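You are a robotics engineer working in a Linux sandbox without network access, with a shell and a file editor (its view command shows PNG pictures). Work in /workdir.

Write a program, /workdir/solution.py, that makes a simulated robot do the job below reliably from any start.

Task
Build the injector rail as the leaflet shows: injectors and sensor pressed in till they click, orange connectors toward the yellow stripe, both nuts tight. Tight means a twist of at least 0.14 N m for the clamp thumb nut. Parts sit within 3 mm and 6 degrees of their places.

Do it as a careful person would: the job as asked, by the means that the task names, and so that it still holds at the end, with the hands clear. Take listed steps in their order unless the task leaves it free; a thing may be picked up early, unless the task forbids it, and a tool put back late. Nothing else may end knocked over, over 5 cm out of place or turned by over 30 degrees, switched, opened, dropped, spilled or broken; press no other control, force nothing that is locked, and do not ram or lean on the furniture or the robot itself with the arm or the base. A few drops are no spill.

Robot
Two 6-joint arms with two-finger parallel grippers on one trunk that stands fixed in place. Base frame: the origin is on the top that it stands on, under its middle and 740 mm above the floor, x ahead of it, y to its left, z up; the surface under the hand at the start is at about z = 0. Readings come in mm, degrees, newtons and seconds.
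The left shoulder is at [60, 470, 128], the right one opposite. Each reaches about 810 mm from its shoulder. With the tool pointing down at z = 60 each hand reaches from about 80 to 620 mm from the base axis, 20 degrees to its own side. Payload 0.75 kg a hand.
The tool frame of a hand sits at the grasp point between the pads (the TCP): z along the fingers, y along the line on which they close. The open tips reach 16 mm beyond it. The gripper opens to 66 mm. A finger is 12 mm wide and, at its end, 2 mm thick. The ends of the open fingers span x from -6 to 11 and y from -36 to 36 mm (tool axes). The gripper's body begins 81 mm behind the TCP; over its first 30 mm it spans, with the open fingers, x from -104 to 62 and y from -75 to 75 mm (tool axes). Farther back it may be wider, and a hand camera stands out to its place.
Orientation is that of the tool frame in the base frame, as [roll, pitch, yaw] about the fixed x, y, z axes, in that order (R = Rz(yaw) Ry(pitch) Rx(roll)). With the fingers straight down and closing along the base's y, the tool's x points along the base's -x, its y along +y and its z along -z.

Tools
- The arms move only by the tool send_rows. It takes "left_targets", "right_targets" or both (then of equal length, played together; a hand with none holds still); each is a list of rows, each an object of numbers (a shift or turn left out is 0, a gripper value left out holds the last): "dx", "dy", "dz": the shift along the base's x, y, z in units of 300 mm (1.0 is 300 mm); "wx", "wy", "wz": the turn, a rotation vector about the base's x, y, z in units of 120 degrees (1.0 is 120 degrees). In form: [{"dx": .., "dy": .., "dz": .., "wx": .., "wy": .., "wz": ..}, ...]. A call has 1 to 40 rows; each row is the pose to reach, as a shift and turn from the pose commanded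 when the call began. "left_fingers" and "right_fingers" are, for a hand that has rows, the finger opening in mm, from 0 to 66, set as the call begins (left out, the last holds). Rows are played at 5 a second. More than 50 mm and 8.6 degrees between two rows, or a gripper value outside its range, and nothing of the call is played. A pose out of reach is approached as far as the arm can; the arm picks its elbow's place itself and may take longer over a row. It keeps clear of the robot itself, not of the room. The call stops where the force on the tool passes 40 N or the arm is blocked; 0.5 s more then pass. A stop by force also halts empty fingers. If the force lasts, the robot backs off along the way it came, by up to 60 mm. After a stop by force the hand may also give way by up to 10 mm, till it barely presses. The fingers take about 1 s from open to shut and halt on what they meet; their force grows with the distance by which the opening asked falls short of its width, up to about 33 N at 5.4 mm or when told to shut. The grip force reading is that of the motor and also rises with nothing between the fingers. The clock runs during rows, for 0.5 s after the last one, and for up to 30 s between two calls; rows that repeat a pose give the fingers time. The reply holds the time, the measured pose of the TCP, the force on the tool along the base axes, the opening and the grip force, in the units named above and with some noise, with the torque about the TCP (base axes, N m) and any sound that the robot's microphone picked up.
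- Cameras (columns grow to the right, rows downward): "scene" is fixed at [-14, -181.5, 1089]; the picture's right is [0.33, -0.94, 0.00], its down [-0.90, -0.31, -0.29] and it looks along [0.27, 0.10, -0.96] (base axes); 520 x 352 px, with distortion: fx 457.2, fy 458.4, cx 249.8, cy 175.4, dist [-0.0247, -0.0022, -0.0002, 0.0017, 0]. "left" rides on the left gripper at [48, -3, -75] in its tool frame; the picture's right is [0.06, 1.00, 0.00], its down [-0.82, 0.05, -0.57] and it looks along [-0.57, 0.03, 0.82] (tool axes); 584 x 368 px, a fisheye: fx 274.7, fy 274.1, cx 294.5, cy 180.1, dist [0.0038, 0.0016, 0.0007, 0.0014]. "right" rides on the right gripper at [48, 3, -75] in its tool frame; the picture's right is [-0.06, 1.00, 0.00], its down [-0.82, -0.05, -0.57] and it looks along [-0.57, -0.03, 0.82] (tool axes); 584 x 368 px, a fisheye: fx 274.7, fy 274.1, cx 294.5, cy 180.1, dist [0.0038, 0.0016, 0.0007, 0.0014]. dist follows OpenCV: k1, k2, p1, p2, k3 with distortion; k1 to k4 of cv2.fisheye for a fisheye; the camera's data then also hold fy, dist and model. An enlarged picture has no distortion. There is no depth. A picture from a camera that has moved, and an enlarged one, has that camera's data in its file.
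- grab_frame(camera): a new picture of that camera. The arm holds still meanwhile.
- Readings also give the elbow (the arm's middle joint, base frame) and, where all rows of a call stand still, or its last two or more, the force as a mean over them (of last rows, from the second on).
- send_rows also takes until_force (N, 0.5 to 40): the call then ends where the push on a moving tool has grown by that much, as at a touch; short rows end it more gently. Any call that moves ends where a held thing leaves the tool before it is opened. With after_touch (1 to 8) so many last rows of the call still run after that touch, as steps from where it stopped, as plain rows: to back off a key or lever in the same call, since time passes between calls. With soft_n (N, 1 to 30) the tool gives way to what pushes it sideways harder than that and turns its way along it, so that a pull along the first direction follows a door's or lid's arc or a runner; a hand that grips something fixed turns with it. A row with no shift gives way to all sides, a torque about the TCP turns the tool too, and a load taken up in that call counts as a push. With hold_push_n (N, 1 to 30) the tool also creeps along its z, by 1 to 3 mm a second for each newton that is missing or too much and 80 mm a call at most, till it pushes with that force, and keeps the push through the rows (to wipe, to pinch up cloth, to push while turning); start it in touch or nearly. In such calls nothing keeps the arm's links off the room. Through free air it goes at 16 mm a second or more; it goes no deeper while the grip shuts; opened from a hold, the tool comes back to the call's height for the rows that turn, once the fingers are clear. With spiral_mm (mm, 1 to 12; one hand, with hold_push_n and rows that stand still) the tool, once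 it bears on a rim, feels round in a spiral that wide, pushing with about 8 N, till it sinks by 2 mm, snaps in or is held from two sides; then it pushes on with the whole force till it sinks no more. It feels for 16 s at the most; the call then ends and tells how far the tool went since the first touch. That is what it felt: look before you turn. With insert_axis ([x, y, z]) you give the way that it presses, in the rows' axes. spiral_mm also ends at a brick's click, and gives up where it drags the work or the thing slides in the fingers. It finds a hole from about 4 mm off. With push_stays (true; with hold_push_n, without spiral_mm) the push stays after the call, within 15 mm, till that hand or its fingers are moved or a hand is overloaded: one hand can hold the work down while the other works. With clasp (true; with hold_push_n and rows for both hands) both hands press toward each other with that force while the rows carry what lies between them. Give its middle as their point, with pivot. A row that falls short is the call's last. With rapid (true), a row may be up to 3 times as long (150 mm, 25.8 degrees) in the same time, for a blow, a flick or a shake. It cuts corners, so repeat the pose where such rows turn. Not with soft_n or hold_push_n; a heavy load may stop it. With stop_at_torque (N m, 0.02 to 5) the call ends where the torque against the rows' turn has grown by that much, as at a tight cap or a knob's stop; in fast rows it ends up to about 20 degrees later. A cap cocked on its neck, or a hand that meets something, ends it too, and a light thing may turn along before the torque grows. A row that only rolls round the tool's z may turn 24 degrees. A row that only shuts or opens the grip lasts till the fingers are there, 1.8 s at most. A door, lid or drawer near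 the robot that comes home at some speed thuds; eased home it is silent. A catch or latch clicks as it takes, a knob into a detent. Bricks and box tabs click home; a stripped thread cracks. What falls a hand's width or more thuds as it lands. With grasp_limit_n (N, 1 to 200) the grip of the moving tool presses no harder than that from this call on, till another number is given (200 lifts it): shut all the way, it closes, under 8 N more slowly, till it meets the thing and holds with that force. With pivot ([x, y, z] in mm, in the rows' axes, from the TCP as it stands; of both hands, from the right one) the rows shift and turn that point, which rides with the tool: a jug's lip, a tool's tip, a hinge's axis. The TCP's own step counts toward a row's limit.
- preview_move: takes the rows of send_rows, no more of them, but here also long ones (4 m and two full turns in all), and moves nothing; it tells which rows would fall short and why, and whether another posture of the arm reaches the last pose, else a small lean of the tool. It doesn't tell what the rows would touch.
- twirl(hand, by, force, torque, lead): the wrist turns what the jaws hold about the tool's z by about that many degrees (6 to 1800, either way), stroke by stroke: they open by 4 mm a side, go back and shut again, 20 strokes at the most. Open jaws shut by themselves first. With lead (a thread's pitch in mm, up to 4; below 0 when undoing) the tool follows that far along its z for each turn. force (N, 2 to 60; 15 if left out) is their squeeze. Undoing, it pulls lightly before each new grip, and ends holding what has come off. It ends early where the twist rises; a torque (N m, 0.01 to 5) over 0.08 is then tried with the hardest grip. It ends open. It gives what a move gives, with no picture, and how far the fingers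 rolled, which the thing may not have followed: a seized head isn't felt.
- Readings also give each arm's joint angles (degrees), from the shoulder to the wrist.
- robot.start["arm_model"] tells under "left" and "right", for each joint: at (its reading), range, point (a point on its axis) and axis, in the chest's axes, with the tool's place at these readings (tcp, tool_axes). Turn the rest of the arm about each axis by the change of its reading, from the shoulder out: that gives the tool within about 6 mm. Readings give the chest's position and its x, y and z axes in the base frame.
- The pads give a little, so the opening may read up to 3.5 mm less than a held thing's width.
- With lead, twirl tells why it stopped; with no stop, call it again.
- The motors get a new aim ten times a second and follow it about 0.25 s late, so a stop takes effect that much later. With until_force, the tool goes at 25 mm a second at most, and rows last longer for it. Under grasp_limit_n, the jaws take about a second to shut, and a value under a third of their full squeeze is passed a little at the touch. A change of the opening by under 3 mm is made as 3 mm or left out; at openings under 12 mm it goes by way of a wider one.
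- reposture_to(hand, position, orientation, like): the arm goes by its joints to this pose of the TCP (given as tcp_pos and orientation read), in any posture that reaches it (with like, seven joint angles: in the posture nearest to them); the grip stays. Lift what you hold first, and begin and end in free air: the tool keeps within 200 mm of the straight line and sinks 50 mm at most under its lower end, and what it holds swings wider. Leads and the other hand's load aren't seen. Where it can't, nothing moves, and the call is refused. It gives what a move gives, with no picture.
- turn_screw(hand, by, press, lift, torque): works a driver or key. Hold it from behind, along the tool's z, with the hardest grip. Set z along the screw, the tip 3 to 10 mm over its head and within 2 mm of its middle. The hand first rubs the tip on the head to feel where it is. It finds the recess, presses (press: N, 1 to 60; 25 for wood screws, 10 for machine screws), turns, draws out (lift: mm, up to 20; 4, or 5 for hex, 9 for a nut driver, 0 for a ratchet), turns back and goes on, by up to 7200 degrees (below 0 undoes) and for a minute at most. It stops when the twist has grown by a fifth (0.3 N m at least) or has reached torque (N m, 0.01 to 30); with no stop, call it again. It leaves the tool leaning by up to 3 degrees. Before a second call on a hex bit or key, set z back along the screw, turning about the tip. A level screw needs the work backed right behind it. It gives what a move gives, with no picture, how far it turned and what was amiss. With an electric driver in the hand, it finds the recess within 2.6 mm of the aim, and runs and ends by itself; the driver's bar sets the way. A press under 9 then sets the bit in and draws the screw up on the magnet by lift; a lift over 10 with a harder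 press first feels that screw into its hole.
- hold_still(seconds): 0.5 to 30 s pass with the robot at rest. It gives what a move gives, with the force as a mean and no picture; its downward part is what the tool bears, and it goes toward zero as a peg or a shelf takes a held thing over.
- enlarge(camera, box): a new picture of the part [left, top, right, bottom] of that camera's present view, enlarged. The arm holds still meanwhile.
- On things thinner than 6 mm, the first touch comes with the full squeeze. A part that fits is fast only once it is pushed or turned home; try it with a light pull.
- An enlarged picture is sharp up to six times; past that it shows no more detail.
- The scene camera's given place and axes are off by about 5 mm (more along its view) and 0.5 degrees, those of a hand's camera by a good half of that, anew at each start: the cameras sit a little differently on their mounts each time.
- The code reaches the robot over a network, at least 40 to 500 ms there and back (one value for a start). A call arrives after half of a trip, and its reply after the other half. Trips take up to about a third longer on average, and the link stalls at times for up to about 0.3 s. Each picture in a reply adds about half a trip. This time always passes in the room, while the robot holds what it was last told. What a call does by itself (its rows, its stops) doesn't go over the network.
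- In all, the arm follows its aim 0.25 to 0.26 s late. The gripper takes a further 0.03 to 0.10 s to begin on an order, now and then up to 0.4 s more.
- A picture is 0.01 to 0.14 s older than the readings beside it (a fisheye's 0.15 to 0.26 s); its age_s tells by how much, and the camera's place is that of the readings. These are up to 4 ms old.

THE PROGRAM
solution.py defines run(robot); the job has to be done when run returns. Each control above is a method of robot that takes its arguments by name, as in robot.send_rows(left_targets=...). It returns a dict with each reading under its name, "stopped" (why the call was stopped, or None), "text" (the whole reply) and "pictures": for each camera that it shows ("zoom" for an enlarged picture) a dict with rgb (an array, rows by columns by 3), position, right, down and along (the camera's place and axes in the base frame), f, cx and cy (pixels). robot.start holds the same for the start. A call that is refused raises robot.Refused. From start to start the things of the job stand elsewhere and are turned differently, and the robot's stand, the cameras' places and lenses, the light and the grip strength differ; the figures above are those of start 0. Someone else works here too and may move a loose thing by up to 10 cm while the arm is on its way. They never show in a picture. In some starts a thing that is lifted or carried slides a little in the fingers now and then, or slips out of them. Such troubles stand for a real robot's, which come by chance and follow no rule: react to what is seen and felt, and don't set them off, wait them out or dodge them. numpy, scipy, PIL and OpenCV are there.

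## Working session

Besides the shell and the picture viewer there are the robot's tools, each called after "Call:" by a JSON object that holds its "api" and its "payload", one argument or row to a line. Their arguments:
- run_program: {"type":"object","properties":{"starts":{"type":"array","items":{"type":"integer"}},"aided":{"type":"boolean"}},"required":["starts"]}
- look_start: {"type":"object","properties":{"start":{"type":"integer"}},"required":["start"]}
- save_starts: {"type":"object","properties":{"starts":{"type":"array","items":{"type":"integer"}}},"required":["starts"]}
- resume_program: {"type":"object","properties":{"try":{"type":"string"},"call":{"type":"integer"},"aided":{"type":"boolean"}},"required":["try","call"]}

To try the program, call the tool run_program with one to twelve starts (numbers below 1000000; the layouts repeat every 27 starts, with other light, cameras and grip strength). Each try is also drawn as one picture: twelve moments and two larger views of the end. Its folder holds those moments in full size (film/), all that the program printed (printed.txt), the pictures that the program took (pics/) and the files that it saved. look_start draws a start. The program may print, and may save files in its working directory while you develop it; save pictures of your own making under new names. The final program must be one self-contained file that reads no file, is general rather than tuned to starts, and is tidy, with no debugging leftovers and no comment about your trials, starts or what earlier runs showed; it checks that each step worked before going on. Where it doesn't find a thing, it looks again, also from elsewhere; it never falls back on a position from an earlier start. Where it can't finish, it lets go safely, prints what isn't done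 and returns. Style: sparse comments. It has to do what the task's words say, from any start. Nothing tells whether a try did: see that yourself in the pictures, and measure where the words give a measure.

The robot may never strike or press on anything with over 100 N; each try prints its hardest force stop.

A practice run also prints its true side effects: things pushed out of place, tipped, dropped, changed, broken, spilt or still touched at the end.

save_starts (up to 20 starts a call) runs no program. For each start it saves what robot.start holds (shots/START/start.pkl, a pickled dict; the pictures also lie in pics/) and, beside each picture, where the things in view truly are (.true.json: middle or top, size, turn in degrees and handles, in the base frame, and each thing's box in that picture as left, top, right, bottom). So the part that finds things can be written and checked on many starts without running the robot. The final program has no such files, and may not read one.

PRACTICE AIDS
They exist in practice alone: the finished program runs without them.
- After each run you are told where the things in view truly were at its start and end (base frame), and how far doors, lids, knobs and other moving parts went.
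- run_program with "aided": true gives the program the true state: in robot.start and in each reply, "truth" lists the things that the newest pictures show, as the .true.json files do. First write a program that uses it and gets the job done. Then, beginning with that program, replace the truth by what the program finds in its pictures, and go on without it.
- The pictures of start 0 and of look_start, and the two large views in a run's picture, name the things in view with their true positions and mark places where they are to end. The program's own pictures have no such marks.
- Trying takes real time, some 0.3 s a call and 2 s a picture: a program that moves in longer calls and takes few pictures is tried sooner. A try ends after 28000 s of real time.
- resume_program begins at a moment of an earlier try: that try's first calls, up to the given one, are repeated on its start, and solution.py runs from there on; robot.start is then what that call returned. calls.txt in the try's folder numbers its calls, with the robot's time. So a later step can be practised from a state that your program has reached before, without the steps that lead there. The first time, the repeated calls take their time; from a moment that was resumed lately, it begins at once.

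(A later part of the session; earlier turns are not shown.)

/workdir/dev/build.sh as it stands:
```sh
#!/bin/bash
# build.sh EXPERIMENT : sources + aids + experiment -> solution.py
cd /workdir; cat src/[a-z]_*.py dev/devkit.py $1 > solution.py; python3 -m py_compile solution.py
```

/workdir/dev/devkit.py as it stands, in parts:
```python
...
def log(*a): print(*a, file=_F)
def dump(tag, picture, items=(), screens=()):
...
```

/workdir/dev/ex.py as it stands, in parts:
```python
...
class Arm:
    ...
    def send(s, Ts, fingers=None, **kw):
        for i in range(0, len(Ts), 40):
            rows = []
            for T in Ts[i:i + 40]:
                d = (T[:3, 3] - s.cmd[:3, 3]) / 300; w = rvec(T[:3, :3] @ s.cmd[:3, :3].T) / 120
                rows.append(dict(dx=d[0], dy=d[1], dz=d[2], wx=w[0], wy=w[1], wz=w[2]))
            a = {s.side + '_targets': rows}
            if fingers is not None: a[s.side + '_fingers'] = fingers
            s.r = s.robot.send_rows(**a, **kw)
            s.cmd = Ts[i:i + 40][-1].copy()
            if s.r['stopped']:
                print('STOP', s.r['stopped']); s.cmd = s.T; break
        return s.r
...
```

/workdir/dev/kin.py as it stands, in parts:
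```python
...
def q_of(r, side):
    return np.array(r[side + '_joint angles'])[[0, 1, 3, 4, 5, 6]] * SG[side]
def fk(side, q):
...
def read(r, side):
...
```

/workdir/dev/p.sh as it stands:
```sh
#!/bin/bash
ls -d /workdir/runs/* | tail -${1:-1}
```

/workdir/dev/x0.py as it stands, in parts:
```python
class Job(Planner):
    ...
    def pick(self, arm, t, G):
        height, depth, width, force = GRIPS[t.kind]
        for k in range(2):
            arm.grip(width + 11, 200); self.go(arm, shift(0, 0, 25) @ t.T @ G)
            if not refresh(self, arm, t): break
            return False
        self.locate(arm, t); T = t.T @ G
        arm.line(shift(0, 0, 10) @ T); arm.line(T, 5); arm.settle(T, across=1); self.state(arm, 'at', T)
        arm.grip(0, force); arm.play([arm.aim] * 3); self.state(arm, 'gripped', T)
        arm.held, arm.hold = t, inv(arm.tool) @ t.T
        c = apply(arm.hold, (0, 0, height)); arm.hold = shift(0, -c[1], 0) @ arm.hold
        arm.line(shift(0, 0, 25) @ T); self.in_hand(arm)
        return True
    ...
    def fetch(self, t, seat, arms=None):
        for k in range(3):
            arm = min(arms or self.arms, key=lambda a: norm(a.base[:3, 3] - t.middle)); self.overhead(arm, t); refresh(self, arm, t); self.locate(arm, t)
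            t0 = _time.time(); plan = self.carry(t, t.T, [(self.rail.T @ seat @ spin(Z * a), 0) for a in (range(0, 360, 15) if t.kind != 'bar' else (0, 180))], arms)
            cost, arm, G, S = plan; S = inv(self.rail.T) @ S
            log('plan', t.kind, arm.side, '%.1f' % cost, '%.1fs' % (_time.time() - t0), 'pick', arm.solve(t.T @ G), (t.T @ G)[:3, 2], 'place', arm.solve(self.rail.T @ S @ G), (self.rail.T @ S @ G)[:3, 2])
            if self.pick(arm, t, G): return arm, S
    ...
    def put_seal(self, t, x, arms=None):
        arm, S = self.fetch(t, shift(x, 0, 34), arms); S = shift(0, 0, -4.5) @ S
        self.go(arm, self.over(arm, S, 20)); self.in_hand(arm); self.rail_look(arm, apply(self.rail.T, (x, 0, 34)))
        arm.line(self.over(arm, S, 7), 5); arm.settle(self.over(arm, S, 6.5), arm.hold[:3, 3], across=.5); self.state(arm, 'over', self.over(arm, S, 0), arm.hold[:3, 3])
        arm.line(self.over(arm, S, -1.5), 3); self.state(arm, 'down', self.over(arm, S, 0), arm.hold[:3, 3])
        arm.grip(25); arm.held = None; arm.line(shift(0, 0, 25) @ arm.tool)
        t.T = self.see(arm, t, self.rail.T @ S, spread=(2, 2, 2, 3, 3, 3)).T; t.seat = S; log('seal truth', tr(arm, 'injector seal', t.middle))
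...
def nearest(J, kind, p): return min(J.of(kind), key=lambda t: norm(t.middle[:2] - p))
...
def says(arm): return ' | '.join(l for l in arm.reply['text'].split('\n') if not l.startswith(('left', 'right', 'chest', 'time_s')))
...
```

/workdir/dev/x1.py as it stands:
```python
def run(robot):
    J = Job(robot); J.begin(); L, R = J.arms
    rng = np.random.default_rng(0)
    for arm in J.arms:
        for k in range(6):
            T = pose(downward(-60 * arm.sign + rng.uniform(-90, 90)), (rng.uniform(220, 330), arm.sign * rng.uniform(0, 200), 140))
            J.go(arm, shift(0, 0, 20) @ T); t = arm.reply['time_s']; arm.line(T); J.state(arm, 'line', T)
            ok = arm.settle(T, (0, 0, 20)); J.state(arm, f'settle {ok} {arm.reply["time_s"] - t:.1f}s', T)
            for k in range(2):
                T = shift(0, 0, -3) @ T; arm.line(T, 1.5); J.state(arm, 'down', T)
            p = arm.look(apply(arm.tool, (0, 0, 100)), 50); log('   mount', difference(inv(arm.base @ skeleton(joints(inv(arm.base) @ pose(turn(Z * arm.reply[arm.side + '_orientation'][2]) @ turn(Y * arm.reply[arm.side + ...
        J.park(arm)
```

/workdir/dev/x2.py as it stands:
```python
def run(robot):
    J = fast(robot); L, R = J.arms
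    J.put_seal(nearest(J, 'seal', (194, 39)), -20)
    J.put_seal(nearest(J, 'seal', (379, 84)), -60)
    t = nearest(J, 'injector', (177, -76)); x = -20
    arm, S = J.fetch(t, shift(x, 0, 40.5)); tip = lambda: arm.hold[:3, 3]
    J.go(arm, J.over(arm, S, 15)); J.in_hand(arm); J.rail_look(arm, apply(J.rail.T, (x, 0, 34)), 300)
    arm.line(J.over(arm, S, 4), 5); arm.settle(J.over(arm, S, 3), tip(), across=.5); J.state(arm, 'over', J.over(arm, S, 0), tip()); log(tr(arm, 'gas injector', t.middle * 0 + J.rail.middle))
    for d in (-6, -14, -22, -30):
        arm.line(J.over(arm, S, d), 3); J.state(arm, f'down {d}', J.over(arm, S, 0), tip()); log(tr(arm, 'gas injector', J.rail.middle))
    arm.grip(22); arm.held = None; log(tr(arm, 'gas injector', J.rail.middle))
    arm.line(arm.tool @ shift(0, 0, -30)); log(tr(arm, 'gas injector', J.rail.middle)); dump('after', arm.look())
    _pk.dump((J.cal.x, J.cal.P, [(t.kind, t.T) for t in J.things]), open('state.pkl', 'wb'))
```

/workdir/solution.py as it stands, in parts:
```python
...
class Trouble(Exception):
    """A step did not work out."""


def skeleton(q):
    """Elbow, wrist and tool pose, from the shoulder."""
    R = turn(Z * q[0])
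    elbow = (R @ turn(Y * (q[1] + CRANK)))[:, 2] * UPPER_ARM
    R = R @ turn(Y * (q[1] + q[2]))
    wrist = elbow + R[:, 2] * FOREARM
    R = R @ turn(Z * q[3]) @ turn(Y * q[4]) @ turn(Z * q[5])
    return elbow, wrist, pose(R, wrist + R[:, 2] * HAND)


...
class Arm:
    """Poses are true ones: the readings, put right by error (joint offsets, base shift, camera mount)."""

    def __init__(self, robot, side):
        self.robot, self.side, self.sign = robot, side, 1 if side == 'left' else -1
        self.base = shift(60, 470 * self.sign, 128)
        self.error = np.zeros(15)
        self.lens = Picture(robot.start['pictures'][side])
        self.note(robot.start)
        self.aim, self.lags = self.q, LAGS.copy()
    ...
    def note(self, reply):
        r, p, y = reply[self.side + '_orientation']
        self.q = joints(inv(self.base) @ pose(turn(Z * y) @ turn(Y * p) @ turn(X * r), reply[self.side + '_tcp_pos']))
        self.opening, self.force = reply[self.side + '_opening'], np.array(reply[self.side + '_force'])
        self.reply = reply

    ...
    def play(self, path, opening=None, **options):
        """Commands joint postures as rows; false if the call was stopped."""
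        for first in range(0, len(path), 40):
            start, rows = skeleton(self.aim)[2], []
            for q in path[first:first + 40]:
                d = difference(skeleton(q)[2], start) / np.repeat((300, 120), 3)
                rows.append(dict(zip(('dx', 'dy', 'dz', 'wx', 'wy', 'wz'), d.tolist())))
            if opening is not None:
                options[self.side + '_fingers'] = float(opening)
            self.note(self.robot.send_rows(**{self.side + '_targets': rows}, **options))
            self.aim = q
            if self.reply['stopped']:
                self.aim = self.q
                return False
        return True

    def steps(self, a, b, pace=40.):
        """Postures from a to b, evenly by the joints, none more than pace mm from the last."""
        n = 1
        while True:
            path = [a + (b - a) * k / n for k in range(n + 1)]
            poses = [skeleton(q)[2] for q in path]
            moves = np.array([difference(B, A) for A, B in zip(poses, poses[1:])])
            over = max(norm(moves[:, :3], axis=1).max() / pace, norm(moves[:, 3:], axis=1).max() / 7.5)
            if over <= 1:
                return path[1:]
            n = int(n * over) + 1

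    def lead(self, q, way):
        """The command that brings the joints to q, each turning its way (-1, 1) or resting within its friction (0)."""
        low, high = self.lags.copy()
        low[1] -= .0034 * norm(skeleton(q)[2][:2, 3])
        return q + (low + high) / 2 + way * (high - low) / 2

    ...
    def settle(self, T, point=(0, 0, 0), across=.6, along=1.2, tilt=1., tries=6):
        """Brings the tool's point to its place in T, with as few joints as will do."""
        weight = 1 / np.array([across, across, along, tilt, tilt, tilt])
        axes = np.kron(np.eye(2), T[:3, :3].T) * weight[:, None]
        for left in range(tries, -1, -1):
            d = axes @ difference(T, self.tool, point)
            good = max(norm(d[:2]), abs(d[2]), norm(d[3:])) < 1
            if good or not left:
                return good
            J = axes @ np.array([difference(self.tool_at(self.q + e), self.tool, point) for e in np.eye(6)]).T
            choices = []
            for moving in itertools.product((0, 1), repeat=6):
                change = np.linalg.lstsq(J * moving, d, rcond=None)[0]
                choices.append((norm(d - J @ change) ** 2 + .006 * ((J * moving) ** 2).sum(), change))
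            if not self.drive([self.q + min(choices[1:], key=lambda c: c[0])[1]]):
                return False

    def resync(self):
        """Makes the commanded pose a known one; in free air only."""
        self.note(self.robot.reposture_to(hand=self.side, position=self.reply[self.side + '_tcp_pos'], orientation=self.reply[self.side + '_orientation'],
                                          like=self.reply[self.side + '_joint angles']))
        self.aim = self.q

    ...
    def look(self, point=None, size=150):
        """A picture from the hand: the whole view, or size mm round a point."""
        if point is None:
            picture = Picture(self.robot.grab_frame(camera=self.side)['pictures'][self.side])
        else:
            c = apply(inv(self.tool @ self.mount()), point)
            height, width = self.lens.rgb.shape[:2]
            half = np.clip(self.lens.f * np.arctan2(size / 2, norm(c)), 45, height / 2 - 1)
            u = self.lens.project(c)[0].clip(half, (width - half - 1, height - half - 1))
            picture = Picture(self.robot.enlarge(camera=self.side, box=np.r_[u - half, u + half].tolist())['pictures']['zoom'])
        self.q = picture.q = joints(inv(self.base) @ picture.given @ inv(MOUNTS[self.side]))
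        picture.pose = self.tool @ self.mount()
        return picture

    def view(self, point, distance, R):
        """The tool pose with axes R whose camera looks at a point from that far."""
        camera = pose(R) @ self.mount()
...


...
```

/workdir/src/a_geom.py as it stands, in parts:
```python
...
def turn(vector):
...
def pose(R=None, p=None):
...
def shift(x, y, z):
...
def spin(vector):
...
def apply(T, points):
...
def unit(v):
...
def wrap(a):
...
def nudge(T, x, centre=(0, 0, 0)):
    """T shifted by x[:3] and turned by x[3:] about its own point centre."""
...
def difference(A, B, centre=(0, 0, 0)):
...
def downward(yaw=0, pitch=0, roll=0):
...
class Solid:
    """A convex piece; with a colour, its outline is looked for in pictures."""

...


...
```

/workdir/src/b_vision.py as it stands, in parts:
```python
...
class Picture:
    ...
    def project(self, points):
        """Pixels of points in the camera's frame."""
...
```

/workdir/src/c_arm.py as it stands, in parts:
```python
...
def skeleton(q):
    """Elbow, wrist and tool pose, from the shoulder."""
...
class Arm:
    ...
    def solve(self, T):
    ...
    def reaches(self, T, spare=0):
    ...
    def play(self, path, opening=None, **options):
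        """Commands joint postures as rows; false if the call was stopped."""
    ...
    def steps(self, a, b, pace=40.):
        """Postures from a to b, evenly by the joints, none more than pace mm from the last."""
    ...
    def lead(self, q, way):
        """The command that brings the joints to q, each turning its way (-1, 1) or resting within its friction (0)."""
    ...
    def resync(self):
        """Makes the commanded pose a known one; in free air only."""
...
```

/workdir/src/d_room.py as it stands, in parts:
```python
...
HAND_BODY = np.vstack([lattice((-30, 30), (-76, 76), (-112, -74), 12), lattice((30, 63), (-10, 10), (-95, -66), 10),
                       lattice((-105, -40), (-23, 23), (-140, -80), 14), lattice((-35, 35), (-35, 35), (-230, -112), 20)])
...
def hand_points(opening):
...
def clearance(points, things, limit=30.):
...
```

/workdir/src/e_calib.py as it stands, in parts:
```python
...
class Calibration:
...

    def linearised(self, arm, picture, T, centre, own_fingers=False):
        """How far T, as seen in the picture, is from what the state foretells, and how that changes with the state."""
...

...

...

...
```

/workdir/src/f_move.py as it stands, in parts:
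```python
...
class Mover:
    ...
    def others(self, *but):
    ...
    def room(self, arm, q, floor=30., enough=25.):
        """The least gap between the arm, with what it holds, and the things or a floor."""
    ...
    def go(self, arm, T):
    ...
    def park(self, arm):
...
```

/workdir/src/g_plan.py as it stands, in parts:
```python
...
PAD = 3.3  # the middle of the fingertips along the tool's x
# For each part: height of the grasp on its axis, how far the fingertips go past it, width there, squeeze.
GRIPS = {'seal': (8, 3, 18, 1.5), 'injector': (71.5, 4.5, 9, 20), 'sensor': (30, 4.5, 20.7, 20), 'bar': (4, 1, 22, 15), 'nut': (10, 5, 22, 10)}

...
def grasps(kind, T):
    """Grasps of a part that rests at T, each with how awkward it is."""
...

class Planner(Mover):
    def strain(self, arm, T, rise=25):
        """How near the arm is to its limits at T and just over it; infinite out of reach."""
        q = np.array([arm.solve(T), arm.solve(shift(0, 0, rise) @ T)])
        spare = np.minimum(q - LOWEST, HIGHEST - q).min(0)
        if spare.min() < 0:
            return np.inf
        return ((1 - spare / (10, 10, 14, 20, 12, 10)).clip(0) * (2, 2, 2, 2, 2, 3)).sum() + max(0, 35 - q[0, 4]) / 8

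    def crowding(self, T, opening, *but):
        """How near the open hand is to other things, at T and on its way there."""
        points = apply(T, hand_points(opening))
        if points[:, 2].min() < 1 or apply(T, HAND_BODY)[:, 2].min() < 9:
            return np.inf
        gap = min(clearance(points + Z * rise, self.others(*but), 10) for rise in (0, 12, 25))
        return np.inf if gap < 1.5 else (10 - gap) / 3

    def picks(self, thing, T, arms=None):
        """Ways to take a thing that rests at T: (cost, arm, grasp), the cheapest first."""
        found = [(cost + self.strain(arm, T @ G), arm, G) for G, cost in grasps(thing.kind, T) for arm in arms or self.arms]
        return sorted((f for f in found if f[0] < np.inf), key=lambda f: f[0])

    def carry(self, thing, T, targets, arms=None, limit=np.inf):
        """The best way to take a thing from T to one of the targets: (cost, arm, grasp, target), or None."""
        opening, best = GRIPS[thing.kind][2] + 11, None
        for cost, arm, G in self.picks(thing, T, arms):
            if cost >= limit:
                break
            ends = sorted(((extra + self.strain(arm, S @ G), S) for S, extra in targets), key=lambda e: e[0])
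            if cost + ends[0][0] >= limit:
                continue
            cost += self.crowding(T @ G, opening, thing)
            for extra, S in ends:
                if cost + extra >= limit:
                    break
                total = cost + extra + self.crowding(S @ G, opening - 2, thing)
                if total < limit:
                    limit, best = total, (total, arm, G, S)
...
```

View /workdir/view/a.png

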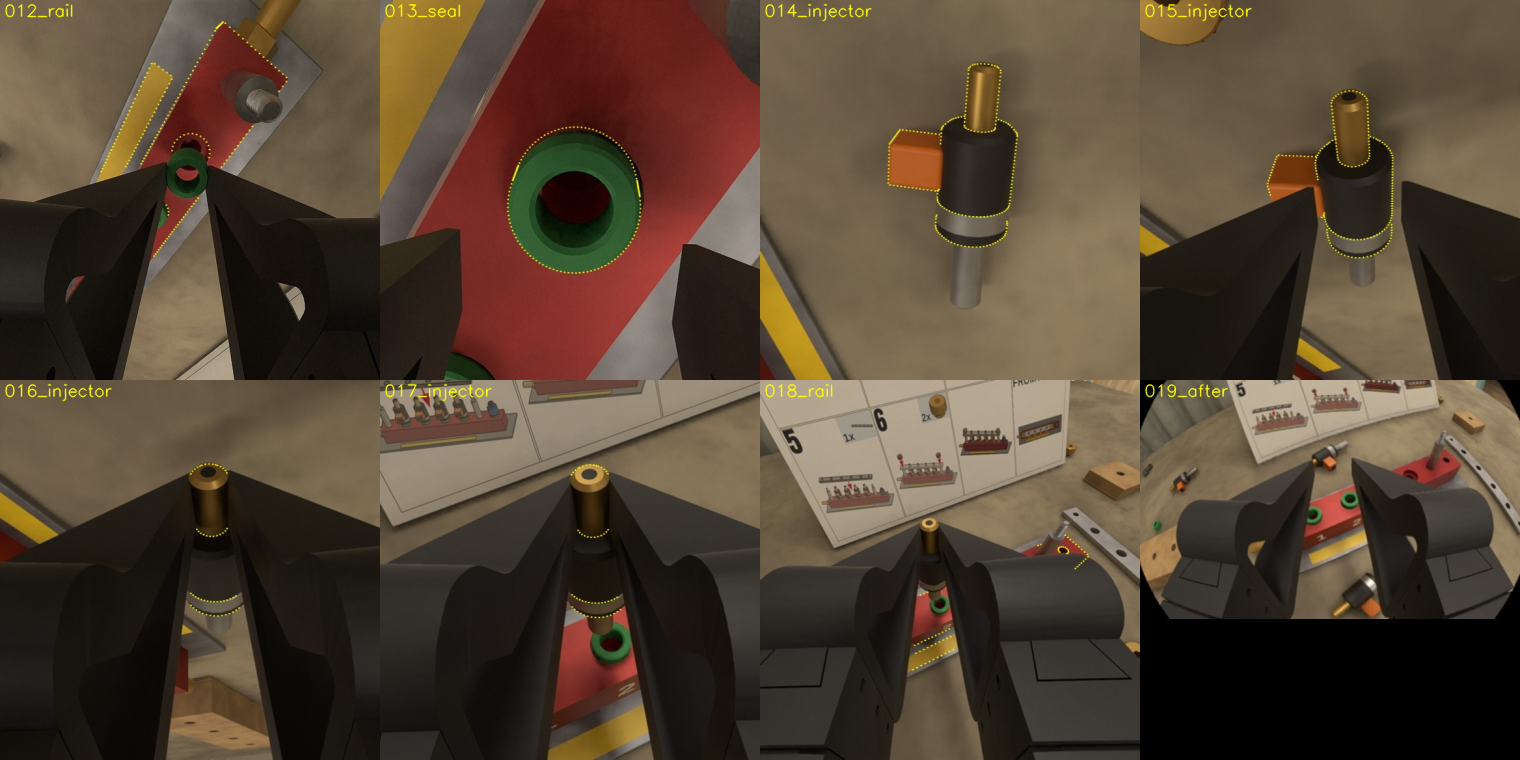

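```bash
cd /workdir; cat > dev/x3.py <<'EOF'
def run(robot):
    J = Job(robot); rec = []
    for a in J.arms: J.park(a); a.resync()
    rng = np.random.default_rng(int(J.rail.T[0, 3]))
    for arm in J.arms:
        n = 0
        while n < 30:
            az = rng.uniform(-85, 0) * arm.sign; r = rng.uniform(180, 680)
            p = arm.base[:3, 3] * (1, 1, 0) + turn(Z * az) @ (r, 0, rng.uniform(110, 170))
            T = pose(turn(Z * rng.uniform(0, 360)) @ turn(Y * rng.uniform(0, 75) * (n % 3 > 0)) @ downward(rng.uniform(0, 360)), p)
            if not arm.reaches(T, 5) or J.room(arm, arm.solve(T), 40, 40) < 40: continue
            n += 1; q = arm.solve(T); way = rng.choice((-1, 1), 6)
            try: J.go(arm, T)
            except Trouble as e: log(e); continue
            for w in (way, -way, way):
                aim = arm.lead(q + w * np.array([.8, .7, .8, 1, 1, 1]), w); q0 = arm.q
                arm.play(arm.steps(arm.aim, aim, 12) + [aim] * 2); rec.append((arm.side, q0, arm.q, aim, w, arm.reply['stopped']))
        J.park(arm)
    _pk.dump(rec, open('rec.pkl', 'wb'))
EOF
dev/build.sh "dev/x0.py dev/x3.py"
```

```text
(no output)
```

Call:
{"api": "run_program", "payload": {
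  "starts": [15,3],
  "aided": true
}}

```text
start 15: the program ran to its end; ended at 600 s after 252 calls; force stops 0; side effects: none; picture: runs/022_start15/film.png
truly, at the start (base frame, mm): injector rail body middle [280.0, -42.0, 45.0], turned -90.0 degrees; injector seal middle [89.0, 207.0, 6.0], turned 158.0 degrees; injector seal middle [400.0, 319.0, 6.0], turned 29.0 degrees; injector seal middle [194.0, 39.0, 6.0], turned 57.0 degrees; injector seal middle [379.0, 84.0, 6.0], turned -118.0 degrees; clamp bar middle [236.0, -240.0, 4.0], turned -5.0 degrees; gas injector middle [221.0, 241.0, 10.0], turned 170.0 degrees; gas injector middle [375.0, -25.0, 10.0], turned -164.0 degrees; gas injector middle [476.0, 249.0, 10.0], turned -163.0 degrees; gas injector middle [177.0, -76.0, 10.0], turned -24.0 degrees; clamp thumb nut middle [466.0, -371.0, 8.0], turned 101.0 degrees; clamp thumb nut middle [174.0, -148.0, 8.0], turned -41.0 degrees; pressure sensor middle [87.0, -228.0, 11.0], turned 112.0 degrees; injector block middle [315.0, 250.0, 16.0], turned -90.0 degrees; leaflet middle [529.0, -125.0, 133.0], turned -88.0 degrees; sensor block middle [360.0, -360.0, 10.0], turned -90.0 degrees
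truly, at the end (base frame, mm): injector rail body middle [280.0, -42.0, 45.0], turned -90.0 degrees; injector seal middle [89.0, 207.0, 6.0], turned 158.0 degrees; injector seal middle [400.0, 319.0, 6.0], turned 29.0 degrees; injector seal middle [194.0, 39.0, 6.0], turned 57.0 degrees; injector seal middle [379.0, 84.0, 6.0], turned -118.0 degrees; clamp bar middle [236.0, -240.0, 4.0], turned -5.0 degrees; gas injector middle [221.0, 241.0, 10.0], turned 170.0 degrees; gas injector middle [375.0, -25.0, 10.0], turned -164.0 degrees; gas injector middle [476.0, 249.0, 10.0], turned -163.0 degrees; gas injector middle [177.0, -76.0, 10.0], turned -24.0 degrees; clamp thumb nut middle [466.0, -371.0, 8.0], turned 101.0 degrees; clamp thumb nut middle [174.0, -148.0, 8.0], turned -41.0 degrees; pressure sensor middle [87.0, -228.0, 11.0], turned 112.0 degrees; sensor block middle [360.0, -360.0, 10.0], turned -90.0 degrees; injector block middle [315.0, 250.0, 16.0], turned -90.0 degrees

start 3: the program ran to its end; ended at 665 s after 251 calls; force stops 0; side effects: none; picture: runs/022_start3/film.png
truly, at the start (base frame, mm): injector rail body middle [280.0, 58.0, 45.0], turned -90.0 degrees; injector seal middle [427.0, 134.0, 6.0], turned -132.0 degrees; injector seal middle [164.0, 395.0, 6.0], turned 83.0 degrees; injector seal middle [181.0, 117.0, 6.0], turned 135.0 degrees; injector seal middle [358.0, 41.0, 6.0], turned 32.0 degrees; clamp bar middle [266.0, -278.0, 4.0], turned -98.0 degrees; gas injector middle [476.0, 321.0, 10.0], turned 62.0 degrees; gas injector middle [227.0, 280.0, 10.0], turned 1.0 degrees; gas injector middle [105.0, 148.0, 10.0], turned -106.0 degrees; gas injector middle [103.0, 24.0, 10.0], turned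 30.0 degrees; clamp thumb nut middle [71.0, -224.0, 8.0], turned 18.0 degrees; clamp thumb nut middle [131.0, -255.0, 8.0], turned -159.0 degrees; pressure sensor middle [465.0, -236.0, 11.0], turned -101.0 degrees; leaflet middle [587.0, 27.0, 133.0], turned -98.0 degrees; sensor block middle [360.0, -260.0, 10.0], turned -90.0 degrees; injector block middle [315.0, 350.0, 16.0], turned -90.0 degrees
truly, at the end (base frame, mm): injector rail body middle [280.0, 58.0, 45.0], turned -90.0 degrees; injector seal middle [427.0, 134.0, 6.0], turned -132.0 degrees; injector seal middle [164.0, 395.0, 6.0], turned 83.0 degrees; injector seal middle [181.0, 117.0, 6.0], turned 135.0 degrees; injector seal middle [358.0, 41.0, 6.0], turned 32.0 degrees; clamp bar middle [266.0, -278.0, 4.0], turned -98.0 degrees; gas injector middle [476.0, 321.0, 10.0], turned 62.0 degrees; gas injector middle [227.0, 280.0, 10.0], turned 1.0 degrees; gas injector middle [105.0, 148.0, 10.0], turned -106.0 degrees; gas injector middle [103.0, 24.0, 10.0], turned 30.0 degrees; clamp thumb nut middle [71.0, -224.0, 8.0], turned 18.0 degrees; clamp thumb nut middle [131.0, -255.0, 8.0], turned -159.0 degrees; pressure sensor middle [465.0, -236.0, 11.0], turned -101.0 degrees; injector block middle [315.0, 350.0, 16.0], turned -90.0 degrees; sensor block middle [360.0, -260.0, 10.0], turned -90.0 degrees
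```

```bash
cd /workdir; cat > dev/t11.py <<'EOF'
import pickle, glob, sys
exec(''.join(open(f).read() for f in sorted(glob.glob('/workdir/src/[a-c]_*.py'))))
np.set_printoptions(precision=3,suppress=True,linewidth=200)
def feats(q):
    e,w,T=skeleton(q); R0=turn(Z*q[0]); ax1=R0[:,1]; Rf=R0@turn(Y*(q[1]+q[2])); a4=Rf[:,2]; a5=(Rf@turn(Z*q[3]))[:,1]
    tq=lambda p,o,a: np.cross(p-o,-Z)@a/100
    h=w+T[:3,2]*100; c=h-T[:3,0]*50
    return [[], [tq(e,0,ax1),tq(w,e,ax1),tq(h,w,ax1)], [tq(w,e,ax1),tq(h,w,ax1)], [tq(h,w,a4),tq(c,h,a4)], [tq(h,w,a5),tq(c,h,a5)], [tq(c,h,T[:3,2])]]
for run in sorted(glob.glob('/workdir/runs/*/rec.pkl'))[-2:]:
  for side in ('left','right'):
    rec=[r for r in pickle.load(open(run,'rb')) if r[0]==side and not r[5]]
    print(run[-22:],side,len(rec))
    for j in range(6):
        s=''
        for w in (-1,1):
            rr=[r for r in rec if r[4][j]==w and (r[2]-r[1])[j]*w>.3]
            A=np.array([[1]+feats(r[2])[j] for r in rr]); y=np.array([(r[3]-r[2])[j] for r in rr])
            c=np.linalg.lstsq(A,y,rcond=None)[0]; s+=f'  {w:+d} n{len(rr)} {c} sd {y.std():.2f}->{(y-A@c).std():.2f}'
        print(j,s)
EOF
python3 dev/t11.py; cat $(dev/p.sh 2 | sed 's/$/\/out.txt/')
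```

```text
ns/022_start15/rec.pkl left 90
0   -1 n51 [-0.185] sd 0.14->0.14  +1 n39 [0.102] sd 0.14->0.14
1   -1 n41 [-0.427 -0.513 -0.43  -0.19 ] sd 0.49->0.15  +1 n45 [ 0.577 -0.181 -0.174  0.038] sd 0.25->0.18
2   -1 n46 [-0.329 -0.09  -0.139] sd 0.23->0.23  +1 n42 [-0.018  0.052 -0.156] sd 0.24->0.23
3   -1 n44 [-0.127 -0.338  0.206] sd 0.20->0.16  +1 n46 [ 0.134 -0.379  0.27 ] sd 0.22->0.16
4   -1 n48 [-0.239 -0.147  0.335] sd 0.22->0.19  +1 n42 [ 0.045 -0.322  0.263] sd 0.21->0.16
5   -1 n42 [-0.21  -0.047] sd 0.19->0.19  +1 n48 [ 0.068 -0.284] sd 0.24->0.24
ns/022_start15/rec.pkl right 90
0   -1 n45 [-0.159] sd 0.14->0.14  +1 n45 [0.165] sd 0.14->0.14
1   -1 n41 [-0.481 -0.52  -0.376 -0.124] sd 0.56->0.12  +1 n45 [ 0.599 -0.137 -0.192 -0.1  ] sd 0.21->0.15
2   -1 n38 [-0.517 -0.059 -0.061] sd 0.15->0.15  +1 n45 [ 0.396 -0.096 -0.017] sd 0.21->0.21
3   -1 n47 [-0.179 -0.51  -0.044] sd 0.23->0.14  +1 n43 [ 0.112 -0.578  0.109] sd 0.25->0.16
4   -1 n47 [-0.224 -0.18  -0.016] sd 0.19->0.18  +1 n43 [ 0.13  -0.264  0.081] sd 0.21->0.20
5   -1 n43 [-0.097 -0.18 ] sd 0.28->0.28  +1 n47 [ 0.158 -0.478] sd 0.24->0.23
uns/022_start3/rec.pkl left 90
0   -1 n49 [-0.149] sd 0.09->0.09  +1 n41 [0.141] sd 0.09->0.09
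1   -1 n42 [-0.546 -0.537 -0.329 -0.326] sd 0.58->0.11  +1 n45 [ 0.307 -0.127 -0.114 -0.118] sd 0.16->0.09
2   -1 n43 [-0.931  0.118 -0.095] sd 0.18->0.18  +1 n43 [ 1.138 -0.376 -0.089] sd 0.18->0.16
3   -1 n42 [-0.095 -0.495 -0.029] sd 0.22->0.15  +1 n48 [ 0.196 -0.463 -0.033] sd 0.22->0.16
4   -1 n41 [-0.26  -0.151 -0.035] sd 0.18->0.17  +1 n49 [ 0.194 -0.328 -0.008] sd 0.19->0.16
5   -1 n44 [-0.233 -0.187] sd 0.16->0.16  +1 n46 [-0.002 -0.024] sd 0.18->0.18
uns/022_start3/rec.pkl right 90
0   -1 n48 [-0.173] sd 0.09->0.09  +1 n42 [0.118] sd 0.10->0.10
1   -1 n40 [-1.113 -0.503 -0.123 -0.298] sd 0.54->0.13  +1 n44 [ 0.341 -0.144 -0.107 -0.001] sd 0.20->0.12
2   -1 n43 [-1.541  0.288 -0.261] sd 0.18->0.17  +1 n44 [ 1.539 -0.516  0.066] sd 0.17->0.15
3   -1 n43 [-0.132 -0.468  0.024] sd 0.20->0.11  +1 n47 [ 0.148 -0.483  0.009] sd 0.19->0.12
4   -1 n43 [-0.267 -0.179  0.013] sd 0.14->0.13  +1 n47 [ 0.216 -0.291  0.121] sd 0.18->0.16
5   -1 n46 [-0.252 -0.109] sd 0.19->0.19  +1 n44 [ 0.109 -0.135] sd 0.16->0.16
```

```bash
cd /workdir; cat >> dev/t11.py <<'EOF'
print()
allr=[r for run in sorted(glob.glob('/workdir/runs/*/rec.pkl'))[-2:] for r in pickle.load(open(run,'rb'))]
def F(q,j):
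    f=feats(q)[j]
    return [1]+([f[0]+.8*f[1]+.5*f[2]] if j==1 else [f[0]+.5*f[1]] if j==2 else f[:1])
C={}
for j in range(6):
    for w in (-1,1):
        rr=[r for r in allr if r[4][j]==w and (r[2]-r[1])[j]*w>.3]
        A=np.array([F(r[2],j) for r in rr]); y=np.array([(r[3]-r[2])[j] for r in rr]); C[j,w]=np.linalg.lstsq(A,y,rcond=None)[0]; print(j,w,C[j,w],(y-A@C[j,w]).std().round(2), A.mean(0),A.std(0))
res=np.array([[(r[3]-r[2])[j]-np.dot(F(r[2],j),C[j,r[4][j]]) for j in range(6)] for r in allr]).reshape(-1,3,6)
for a,b in ((0,1),(0,2),(1,2)): print(a,b,np.array([np.corrcoef(res[:,a,j],res[:,b,j])[0,1] for j in range(6)]))
print('next posture',np.array([np.corrcoef(res[1:,0,j],res[:-1,2,j])[0,1] for j in range(6)]))
print(np.corrcoef(res.reshape(-1,6).T))
cart=np.array([difference(skeleton(r[2]+e)[2],skeleton(r[2])[2]) for r,e in zip(allr,res.reshape(-1,6))]); print(cart.std(0))
print(res[:30,2].T.round(1))
EOF
python3 dev/t11.py | tail -32
```

```text
4   -1 n43 [-0.267 -0.179  0.013] sd 0.14->0.13  +1 n47 [ 0.216 -0.291  0.121] sd 0.18->0.16
5   -1 n46 [-0.252 -0.109] sd 0.19->0.19  +1 n44 [ 0.109 -0.135] sd 0.16->0.16

0 -1 [-0.167] 0.12 [1.] [0.]
0 1 [0.133] 0.12 [1.] [0.]
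1 -1 [-0.353 -0.521] 0.15 [1.    2.788] [0.   1.05]
1 1 [ 0.379 -0.151] 0.15 [1.    2.862] [0.    1.054]
2 -1 [-0.399 -0.085] 0.2 [1.    2.776] [0.    0.256]
2 1 [ 0.533 -0.153] 0.2 [1.    2.768] [0.    0.267]
3 -1 [-0.135 -0.452] 0.15 [ 1.    -0.002] [0.    0.339]
3 1 [ 0.145 -0.471] 0.16 [1.    0.018] [0.    0.328]
4 -1 [-0.238 -0.142] 0.18 [ 1.    -0.108] [0.    0.318]
4 1 [ 0.157 -0.3  ] 0.18 [ 1.    -0.139] [0.    0.303]
5 -1 [-0.199 -0.106] 0.22 [1.    0.005] [0.    0.177]
5 1 [ 0.078 -0.188] 0.21 [1.    0.013] [0.    0.185]
0 1 [0.346 0.018 0.099 0.211 0.143 0.135]
0 2 [0.167 0.156 0.469 0.243 0.344 0.332]
1 2 [0.226 0.255 0.15  0.194 0.232 0.123]
next posture [-0.048  0.102  0.207  0.141 -0.035  0.04 ]
[[ 1.     0.025  0.024 -0.407  0.048  0.613]
 [ 0.025  1.    -0.544  0.063  0.399  0.01 ]
 [ 0.024 -0.544  1.    -0.136 -0.686  0.065]
 [-0.407  0.063 -0.136  1.     0.079 -0.611]
 [ 0.048  0.399 -0.686  0.079  1.    -0.026]
 [ 0.613  0.01   0.065 -0.611 -0.026  1.   ]]
[0.565 0.516 0.913 0.149 0.158 0.131]
[[ 0.1 -0.  -0.2  0.1  0.2 -0.1  0.1 -0.1 -0.2  0.1  0.1  0.3 -0.1  0.  -0.2 -0.1  0.   0.  -0.1 -0.   0.   0.  -0.3 -0.2 -0.4 -0.1  0.  -0.   0.1 -0.1]
 [-0.3  0.  -0.  -0.2  0.1 -0.3  0.1 -0.  -0.1  0.1  0.   0.2  0.2 -0.1 -0.1  0.   0.   0.   0.1  0.2  0.2 -0.2  0.1 -0.   0.1 -0.2 -0.   0.2  0.  -0.3]
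 [ 0.7  0.2  0.   0.2 -0.2  0.1  0.2  0.   0.2  0.  -0.1 -0.  -0.1  0.   0.1 -0.   0.2  0.  -0.1 -0.4 -0.1  0.4 -0.1 -0.1 -0.  -0.1  0.1 -0.5 -0.1  0. ]
 [-0.   0.1  0.4 -0.1 -0.1 -0.  -0.3 -0.  -0.  -0.1 -0.1  0.2 -0.   0.1  0.2  0.1  0.  -0.2 -0.1  0.1 -0.1 -0.   0.2  0.1  0.3  0.1 -0.1  0.1 -0.  -0. ]
 [-0.4 -0.2 -0.  -0.3  0.2  0.  -0.4  0.1 -0.2  0.   0.2  0.2 -0.1  0.1 -0.2  0.  -0.1 -0.1 -0.1  0.4  0.3 -0.3  0.1 -0.2  0.  -0.1 -0.1  0.2  0.2  0. ]
 [ 0.2 -0.  -0.6  0.1  0.4 -0.1  0.2  0.  -0.1  0.3  0.   0.1 -0.1 -0.  -0.2 -0.2 -0.1  0.1 -0.1 -0.3  0.  -0.2 -0.2  0.  -0.3  0.2  0.   0.2 -0.2 -0.2]]
```

```bash
cd /workdir; cat > src/c_arm.py <<'EOF'
# ---------------------------------------------------------------- the arms

UPPER_ARM, FOREARM, HAND, CRANK = 305.94, 300., 199.8, 11.31
LOWEST, HIGHEST = np.array([-165, -95, 30, -165, 12, -170]), np.array([165, 66, 172, 165, 123, 170])
# A soft joint's command less its angle, as it turns down and up: by friction alone, and per 100 mm of lever under gravity.
LAG = np.array([[-.16, -.35, -.63, -.14, -.24, -.18], [.14, .38, .05, .14, .16, .1]])
SAG = np.array([[0, -.52, 0, -.46, -.18, 0], [0, -.15, 0, -.46, -.26, 0]])
MOUNTS = {'left': pose(turn((-28.1, -26.47, 83.65)), (47.9, -2.9, -75.9)), 'right': pose(turn((-26.84, -28.52, 90.23)), (47.8, 2.9, -76.3))}


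class Trouble(Exception):
    """A step did not work out."""


def skeleton(q):
    """Elbow, wrist and tool pose, from the shoulder."""
    R = turn(Z * q[0])
    elbow = (R @ turn(Y * (q[1] + CRANK)))[:, 2] * UPPER_ARM
    R = R @ turn(Y * (q[1] + q[2]))
    wrist = elbow + R[:, 2] * FOREARM
    R = R @ turn(Z * q[3]) @ turn(Y * q[4]) @ turn(Z * q[5])
    return elbow, wrist, pose(R, wrist + R[:, 2] * HAND)


def joints(T):
    """The joint angles for one tool pose, or for a stack of them."""
    x, y, z = np.moveaxis(T[..., :3, 3] - T[..., :3, 2] * HAND, -1, 0)
    waist = np.arctan2(y, x)
    bend = np.arccos(np.clip((x * x + y * y + z * z - UPPER_ARM ** 2 - FOREARM ** 2) / (2 * UPPER_ARM * FOREARM), -1, 1))
    lean = np.arctan2(np.hypot(x, y), z) - np.arctan2(FOREARM * np.sin(bend), UPPER_ARM + FOREARM * np.cos(bend))
    a, b, c = np.moveaxis(T[..., :3, :3], (-2, -1), (0, 1))
    a, b = np.cos(waist) * a + np.sin(waist) * b, np.cos(waist) * b - np.sin(waist) * a
    a, c = np.cos(lean + bend) * a - np.sin(lean + bend) * c, np.sin(lean + bend) * a + np.cos(lean + bend) * c
    q = np.stack([waist, lean, bend, np.arctan2(b[2], a[2]), np.arccos(np.clip(c[2], -1, 1)), np.arctan2(c[1], -c[0])], -1)
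    return np.degrees(q) + (0, -CRANK, CRANK, 0, 0, 0)


def levers(q):
    elbow, wrist, T = skeleton(q)
    forearm, side = unit(wrist - elbow), turn(Z * q[0])[:, 1]
    hand = np.cross(Z, T[:3, 2])
    return np.array([0, np.cross(Z, .2 * elbow + .8 * wrist + 50 * T[:3, 2]) @ side / 100, 0, hand @ forearm, hand @ unit(np.cross(forearm, T[:3, 2])), 0])


class Arm:
    """Poses are true ones: the readings, put right by error (joint offsets, base shift, camera mount)."""

    def __init__(self, robot, side):
        self.robot, self.side, self.sign = robot, side, 1 if side == 'left' else -1
        self.base = shift(60, 470 * self.sign, 128)
        self.error = np.zeros(15)
        self.lens = Picture(robot.start['pictures'][side])
        self.note(robot.start)
        self.aim, self.lag = self.q, LAG.copy()
        self.held, self.hold, self.parked = None, None, False

    def note(self, reply):
        r, p, y = reply[self.side + '_orientation']
        self.q = joints(inv(self.base) @ pose(turn(Z * y) @ turn(Y * p) @ turn(X * r), reply[self.side + '_tcp_pos']))
        self.opening, self.force = reply[self.side + '_opening'], np.array(reply[self.side + '_force'])
        self.reply = reply

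    def tool_at(self, q, error=None):
        e = self.error if error is None else error
        return shift(*e[6:9]) @ self.base @ skeleton(q + e[:6])[2]

    def mount(self, error=None):
        e = self.error if error is None else error
        return MOUNTS[self.side] @ pose(turn(e[12:]), e[9:12])

    @property
    def tool(self):
        return self.tool_at(self.q)

    def solve(self, T):
        return wrap(joints(shift(*-self.error[6:9] - self.base[:3, 3]) @ T) - self.error[:6])

    def reaches(self, T, spare=0):
        q = self.solve(T)
        return bool((q > LOWEST + spare).all() and (q < HIGHEST - spare).all())

    def play(self, path, opening=None, **options):
        """Commands joint postures as rows; false if the call was stopped."""
        for first in range(0, len(path), 40):
            start, rows = skeleton(self.aim)[2], []
            for q in path[first:first + 40]:
                d = difference(skeleton(q)[2], start) / np.repeat((300, 120), 3)
                rows.append(dict(zip(('dx', 'dy', 'dz', 'wx', 'wy', 'wz'), d.tolist())))
            if opening is not None:
                options[self.side + '_fingers'] = float(opening)
            self.note(self.robot.send_rows(**{self.side + '_targets': rows}, **options))
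            self.aim = q
            if self.reply['stopped']:
                self.aim = self.q
                return False
        return True

    def steps(self, a, b, pace=40.):
        """Postures from a to b, evenly by the joints, none more than pace mm from the last."""
        n = 1
        while True:
            path = [a + (b - a) * k / n for k in range(n + 1)]
            poses = [skeleton(q)[2] for q in path]
            moves = np.array([difference(B, A) for A, B in zip(poses, poses[1:])])
            over = max(norm(moves[:, :3], axis=1).max() / pace, norm(moves[:, 3:], axis=1).max() / 7.5)
            if over <= 1:
                return path[1:]
            n = int(n * over) + 1

    def lead(self, q, way):
        """The command that brings the joints to q, each turning its way (-1, 1) or resting within its friction (0)."""
        low, high = self.lag + SAG * levers(q)
        return q + (low + high) / 2 + way * (high - low) / 2

    def drive(self, goals, pace=40., rest=2, free=True, **options):
        """Goes through these postures and comes to rest in the last; in free air it learns the joints' lag."""
        path, last, aim = [], self.q, self.aim
        for q in goals:
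            if q is not last:
                change = q - last
            ahead = self.lead(q, np.sign(change) * (np.abs(change) > .02))
            path += self.steps(aim, ahead, pace)
            last, aim = q, ahead
        if not self.play(path + [aim] * rest + [self.lead(last, 0)] * (rest > 0), **options):
            return False
        if rest and free:
            self.lag += .15 * (last - self.q).clip(-.5, .5) * np.array([change < -.3, change > .3])
        return True

    def line(self, T, pace=12., **options):
        start = self.tool
        d = difference(T, start)
        n = int(max(norm(d[:3]) / pace, norm(d[3:]) / 6)) + 1
        return self.drive([self.solve(nudge(start, d * k / n)) for k in range(1, n + 1)], **options)

    def settle(self, T, point=(0, 0, 0), across=.6, along=1.2, tilt=1., tries=7):
        """Brings the tool's point to its place in T, with as few joints as will do."""
        weight, boost = 1 / np.array([across, across, along, tilt, tilt, tilt]), np.zeros(6)
        for left in range(tries, -1, -1):
            d = weight * difference(T, self.tool, point)
            good = max(norm(d[:2]), abs(d[2]), norm(d[3:])) < 1
            if good or not left:
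                return good
            J = (weight * np.array([difference(self.tool_at(self.q + e), self.tool, point) for e in np.eye(6)])).T
            choices = []
            for moving in itertools.product((0, 1), repeat=6):
                change = np.linalg.lstsq(J * moving, d, rcond=None)[0] * moving
                choices.append((norm(d - J @ change) ** 2 + .006 * ((J * moving) ** 2).sum(), change))
            change = min(choices[1:], key=lambda c: c[0])[1]
            goal = self.q + change
            boost *= boost * change >= 0
            if not self.drive([goal + boost * (change != 0)], free=False):
                return False
            boost += .5 * (goal - self.q).clip(-.6, .6) * (change != 0)

    def resync(self):
        """Makes the commanded pose a known one; in free air only."""
        self.note(self.robot.reposture_to(hand=self.side, position=self.reply[self.side + '_tcp_pos'], orientation=self.reply[self.side + '_orientation'],
                                          like=self.reply[self.side + '_joint angles']))
        self.aim = self.q

    def grip(self, opening, force=200, rows=2):
        self.play([self.aim] * rows, opening, grasp_limit_n=force)

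    def look(self, point=None, size=150):
        """A picture from the hand: the whole view, or size mm round a point."""
        if point is None:
            picture = Picture(self.robot.grab_frame(camera=self.side)['pictures'][self.side])
        else:
            c = apply(inv(self.tool @ self.mount()), point)
            height, width = self.lens.rgb.shape[:2]
            half = np.clip(self.lens.f * np.arctan2(size / 2, norm(c)), 45, height / 2 - 1)
            u = self.lens.project(c)[0].clip(half, (width - half - 1, height - half - 1))
            picture = Picture(self.robot.enlarge(camera=self.side, box=np.r_[u - half, u + half].tolist())['pictures']['zoom'])
        self.q = picture.q = joints(inv(self.base) @ picture.given @ inv(MOUNTS[self.side]))
        picture.pose = self.tool @ self.mount()
        return picture

    def view(self, point, distance, R):
        """The tool pose with axes R whose camera looks at a point from that far."""
        camera = pose(R) @ self.mount()
        return pose(R, point - camera[:3, 2] * distance - camera[:3, 3])


EOF
python3 - <<'EOF'
s=open('/workdir/src/g_plan.py').read()
a=s.index("class Planner")
s=s[:a]+'''class Planner(Mover):
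    def strain(self, arm, poses):
        """How near the arm is to its limits at these poses and just over them; infinite out of reach."""
        q = np.array([arm.solve(poses), arm.solve(shift(0, 0, 25) @ poses)])
        spare = np.minimum(q - LOWEST, HIGHEST - q).min(0)
        cost = (1 - spare / (10, 10, 14, 20, 12, 10)).clip(0) @ (2, 2, 2, 2, 2, 3) + (35 - q[0, ..., 4]).clip(0) / 8
        return np.where(spare.min(-1) < 0, np.inf, cost)

    def crowding(self, T, opening, *but):
        """How near the open hand is to other things, at T and on its way there."""
        points = apply(T, hand_points(opening))
        if points[:, 2].min() < 1 or apply(T, HAND_BODY)[:, 2].min() < 9:
            return np.inf
        gap = clearance(np.vstack([points, points[::2] + 12 * Z, points[1::2] + 25 * Z]), self.others(*but), 10)
        return np.inf if gap < 1.5 else (10 - gap) / 3

    def carry(self, thing, T, targets, arms=None, limit=np.inf):
        """The best way to take a thing from T to one of the target poses: (cost, arm, grasp, target), or None."""
        opening, targets, best, options = GRIPS[thing.kind][2], np.array(targets), None, []
        for G, cost in grasps(thing.kind, T):
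            for arm in arms or self.arms:
                total = cost + self.strain(arm, T @ G) + self.strain(arm, targets @ G)
                options += [(total[k], cost, arm, G, k) for k in np.flatnonzero(total < limit)]
        at_pick, tried = {}, 0
        for total, _, arm, G, k in sorted(options, key=lambda o: o[0]):
            if total >= limit or (best and tried > 60):
                break
            if id(G) not in at_pick:
                at_pick[id(G)] = self.crowding(T @ G, opening, thing)
            total += at_pick[id(G)]
            if total < limit:
                total += self.crowding(targets[k] @ G, opening - 3, thing)
                tried += 1
            if total < limit:
                limit, best = total, (total, arm, G, targets[k])
        return best
'''
s=s.replace("fingertips go past it, width there, squeeze.","fingertips go past it, the opening to come with, squeeze.")
s=s.replace("GRIPS = {'seal': (8, 3, 18, 1.5), 'injector': (71.5, 4.5, 9, 20), 'sensor': (30, 4.5, 20.7, 20), 'bar': (4, 1, 22, 15), 'nut': (10, 5, 22, 10)}",
"GRIPS = {'seal': (8, 3, 29, 1.5), 'injector': (71.5, 4.5, 27, 20), 'sensor': (30, 4.5, 32, 20), 'bar': (4, 1, 33, 15), 'nut': (10, 5, 33, 10)}")
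open('/workdir/src/g_plan.py','w').write(s)
s=open('/workdir/dev/x0.py').read()
s=s.replace("arm.grip(width + 11, 200)","arm.grip(width)").replace("arm.grip(0, force); arm.play([arm.aim] * 3);","arm.grip(14 if t.kind == 'seal' else 0, force, 6);")
s=s.replace("[(self.rail.T @ seat @ spin(Z * a), 0) for","[self.rail.T @ seat @ spin(Z * a) for")
s=s.replace("arm.line(self.over(arm, S, -1.5), 3);","arm.line(self.over(arm, S, -1.5), 3, free=False);")
s+='''
_drive = Arm.drive
def drive(self, goals, *a, **k):
    r = _drive(self, goals, *a, **k)
    if getattr(self, 'verbose', 0): log('     miss', goals[-1] - self.q, 'q', self.q, says(self))
    return r
Arm.drive = drive
'''
open('/workdir/dev/x0.py','w').write(s)
s=open('/workdir/dev/x2.py').read()
s=s.replace("J.go(arm, J.over(arm, S, 15));","arm.verbose = 1; J.go(arm, J.over(arm, S, 15));").replace("arm.line(J.over(arm, S, d), 3)","arm.line(J.over(arm, S, d), 3, free=False)")
s=s.replace("    J.put_seal(nearest(J, 'seal', (379, 84)), -60)\n","")
open('/workdir/dev/x2.py','w').write(s)
EOF
dev/build.sh "dev/x0.py dev/x2.py"
```

```text
(no output)
```

Call:
{"api": "run_program", "payload": {
  "starts": [15],
  "aided": true
}}

```text
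start 15: the program ran to its end; ended at 96 s after 63 calls; force stops 0; side effects: none; picture: runs/023_start15/film.png
truly, at the start (base frame, mm): injector rail body middle [280.0, -42.0, 45.0], turned -90.0 degrees; injector seal middle [89.0, 207.0, 6.0], turned 158.0 degrees; injector seal middle [400.0, 319.0, 6.0], turned 29.0 degrees; injector seal middle [194.0, 39.0, 6.0], turned 57.0 degrees; injector seal middle [379.0, 84.0, 6.0], turned -118.0 degrees; clamp bar middle [236.0, -240.0, 4.0], turned -5.0 degrees; gas injector middle [221.0, 241.0, 10.0], turned 170.0 degrees; gas injector middle [375.0, -25.0, 10.0], turned -164.0 degrees; gas injector middle [476.0, 249.0, 10.0], turned -163.0 degrees; gas injector middle [177.0, -76.0, 10.0], turned -24.0 degrees; clamp thumb nut middle [466.0, -371.0, 8.0], turned 101.0 degrees; clamp thumb nut middle [174.0, -148.0, 8.0], turned -41.0 degrees; pressure sensor middle [87.0, -228.0, 11.0], turned 112.0 degrees; injector block middle [315.0, 250.0, 16.0], turned -90.0 degrees; leaflet middle [529.0, -125.0, 133.0], turned -88.0 degrees; sensor block middle [360.0, -360.0, 10.0], turned -90.0 degrees
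truly, at the end (base frame, mm): injector rail body middle [280.0, -42.0, 45.0], turned -90.0 degrees; injector seal middle [89.0, 207.0, 6.0], turned 158.0 degrees; injector seal middle [400.0, 319.0, 6.0], turned 29.0 degrees; injector seal middle [280.0, -10.0, 35.0], turned -88.0 degrees; injector seal middle [379.0, 84.0, 6.0], turned -118.0 degrees; clamp bar middle [236.0, -240.0, 4.0], turned -5.0 degrees; gas injector middle [221.0, 241.0, 10.0], turned 170.0 degrees; gas injector middle [375.0, -25.0, 10.0], turned -164.0 degrees; gas injector middle [476.0, 249.0, 10.0], turned -163.0 degrees; gas injector middle [284.0, -4.0, 55.0], turned 148.0 degrees; clamp thumb nut middle [466.0, -371.0, 8.0], turned 101.0 degrees; clamp thumb nut middle [174.0, -148.0, 8.0], turned -41.0 degrees; injector block middle [315.0, 250.0, 16.0], turned -90.0 degrees; leaflet middle [529.0, -125.0, 133.0], turned -88.0 degrees; sensor block middle [360.0, -360.0, 10.0], turned -90.0 degrees
```

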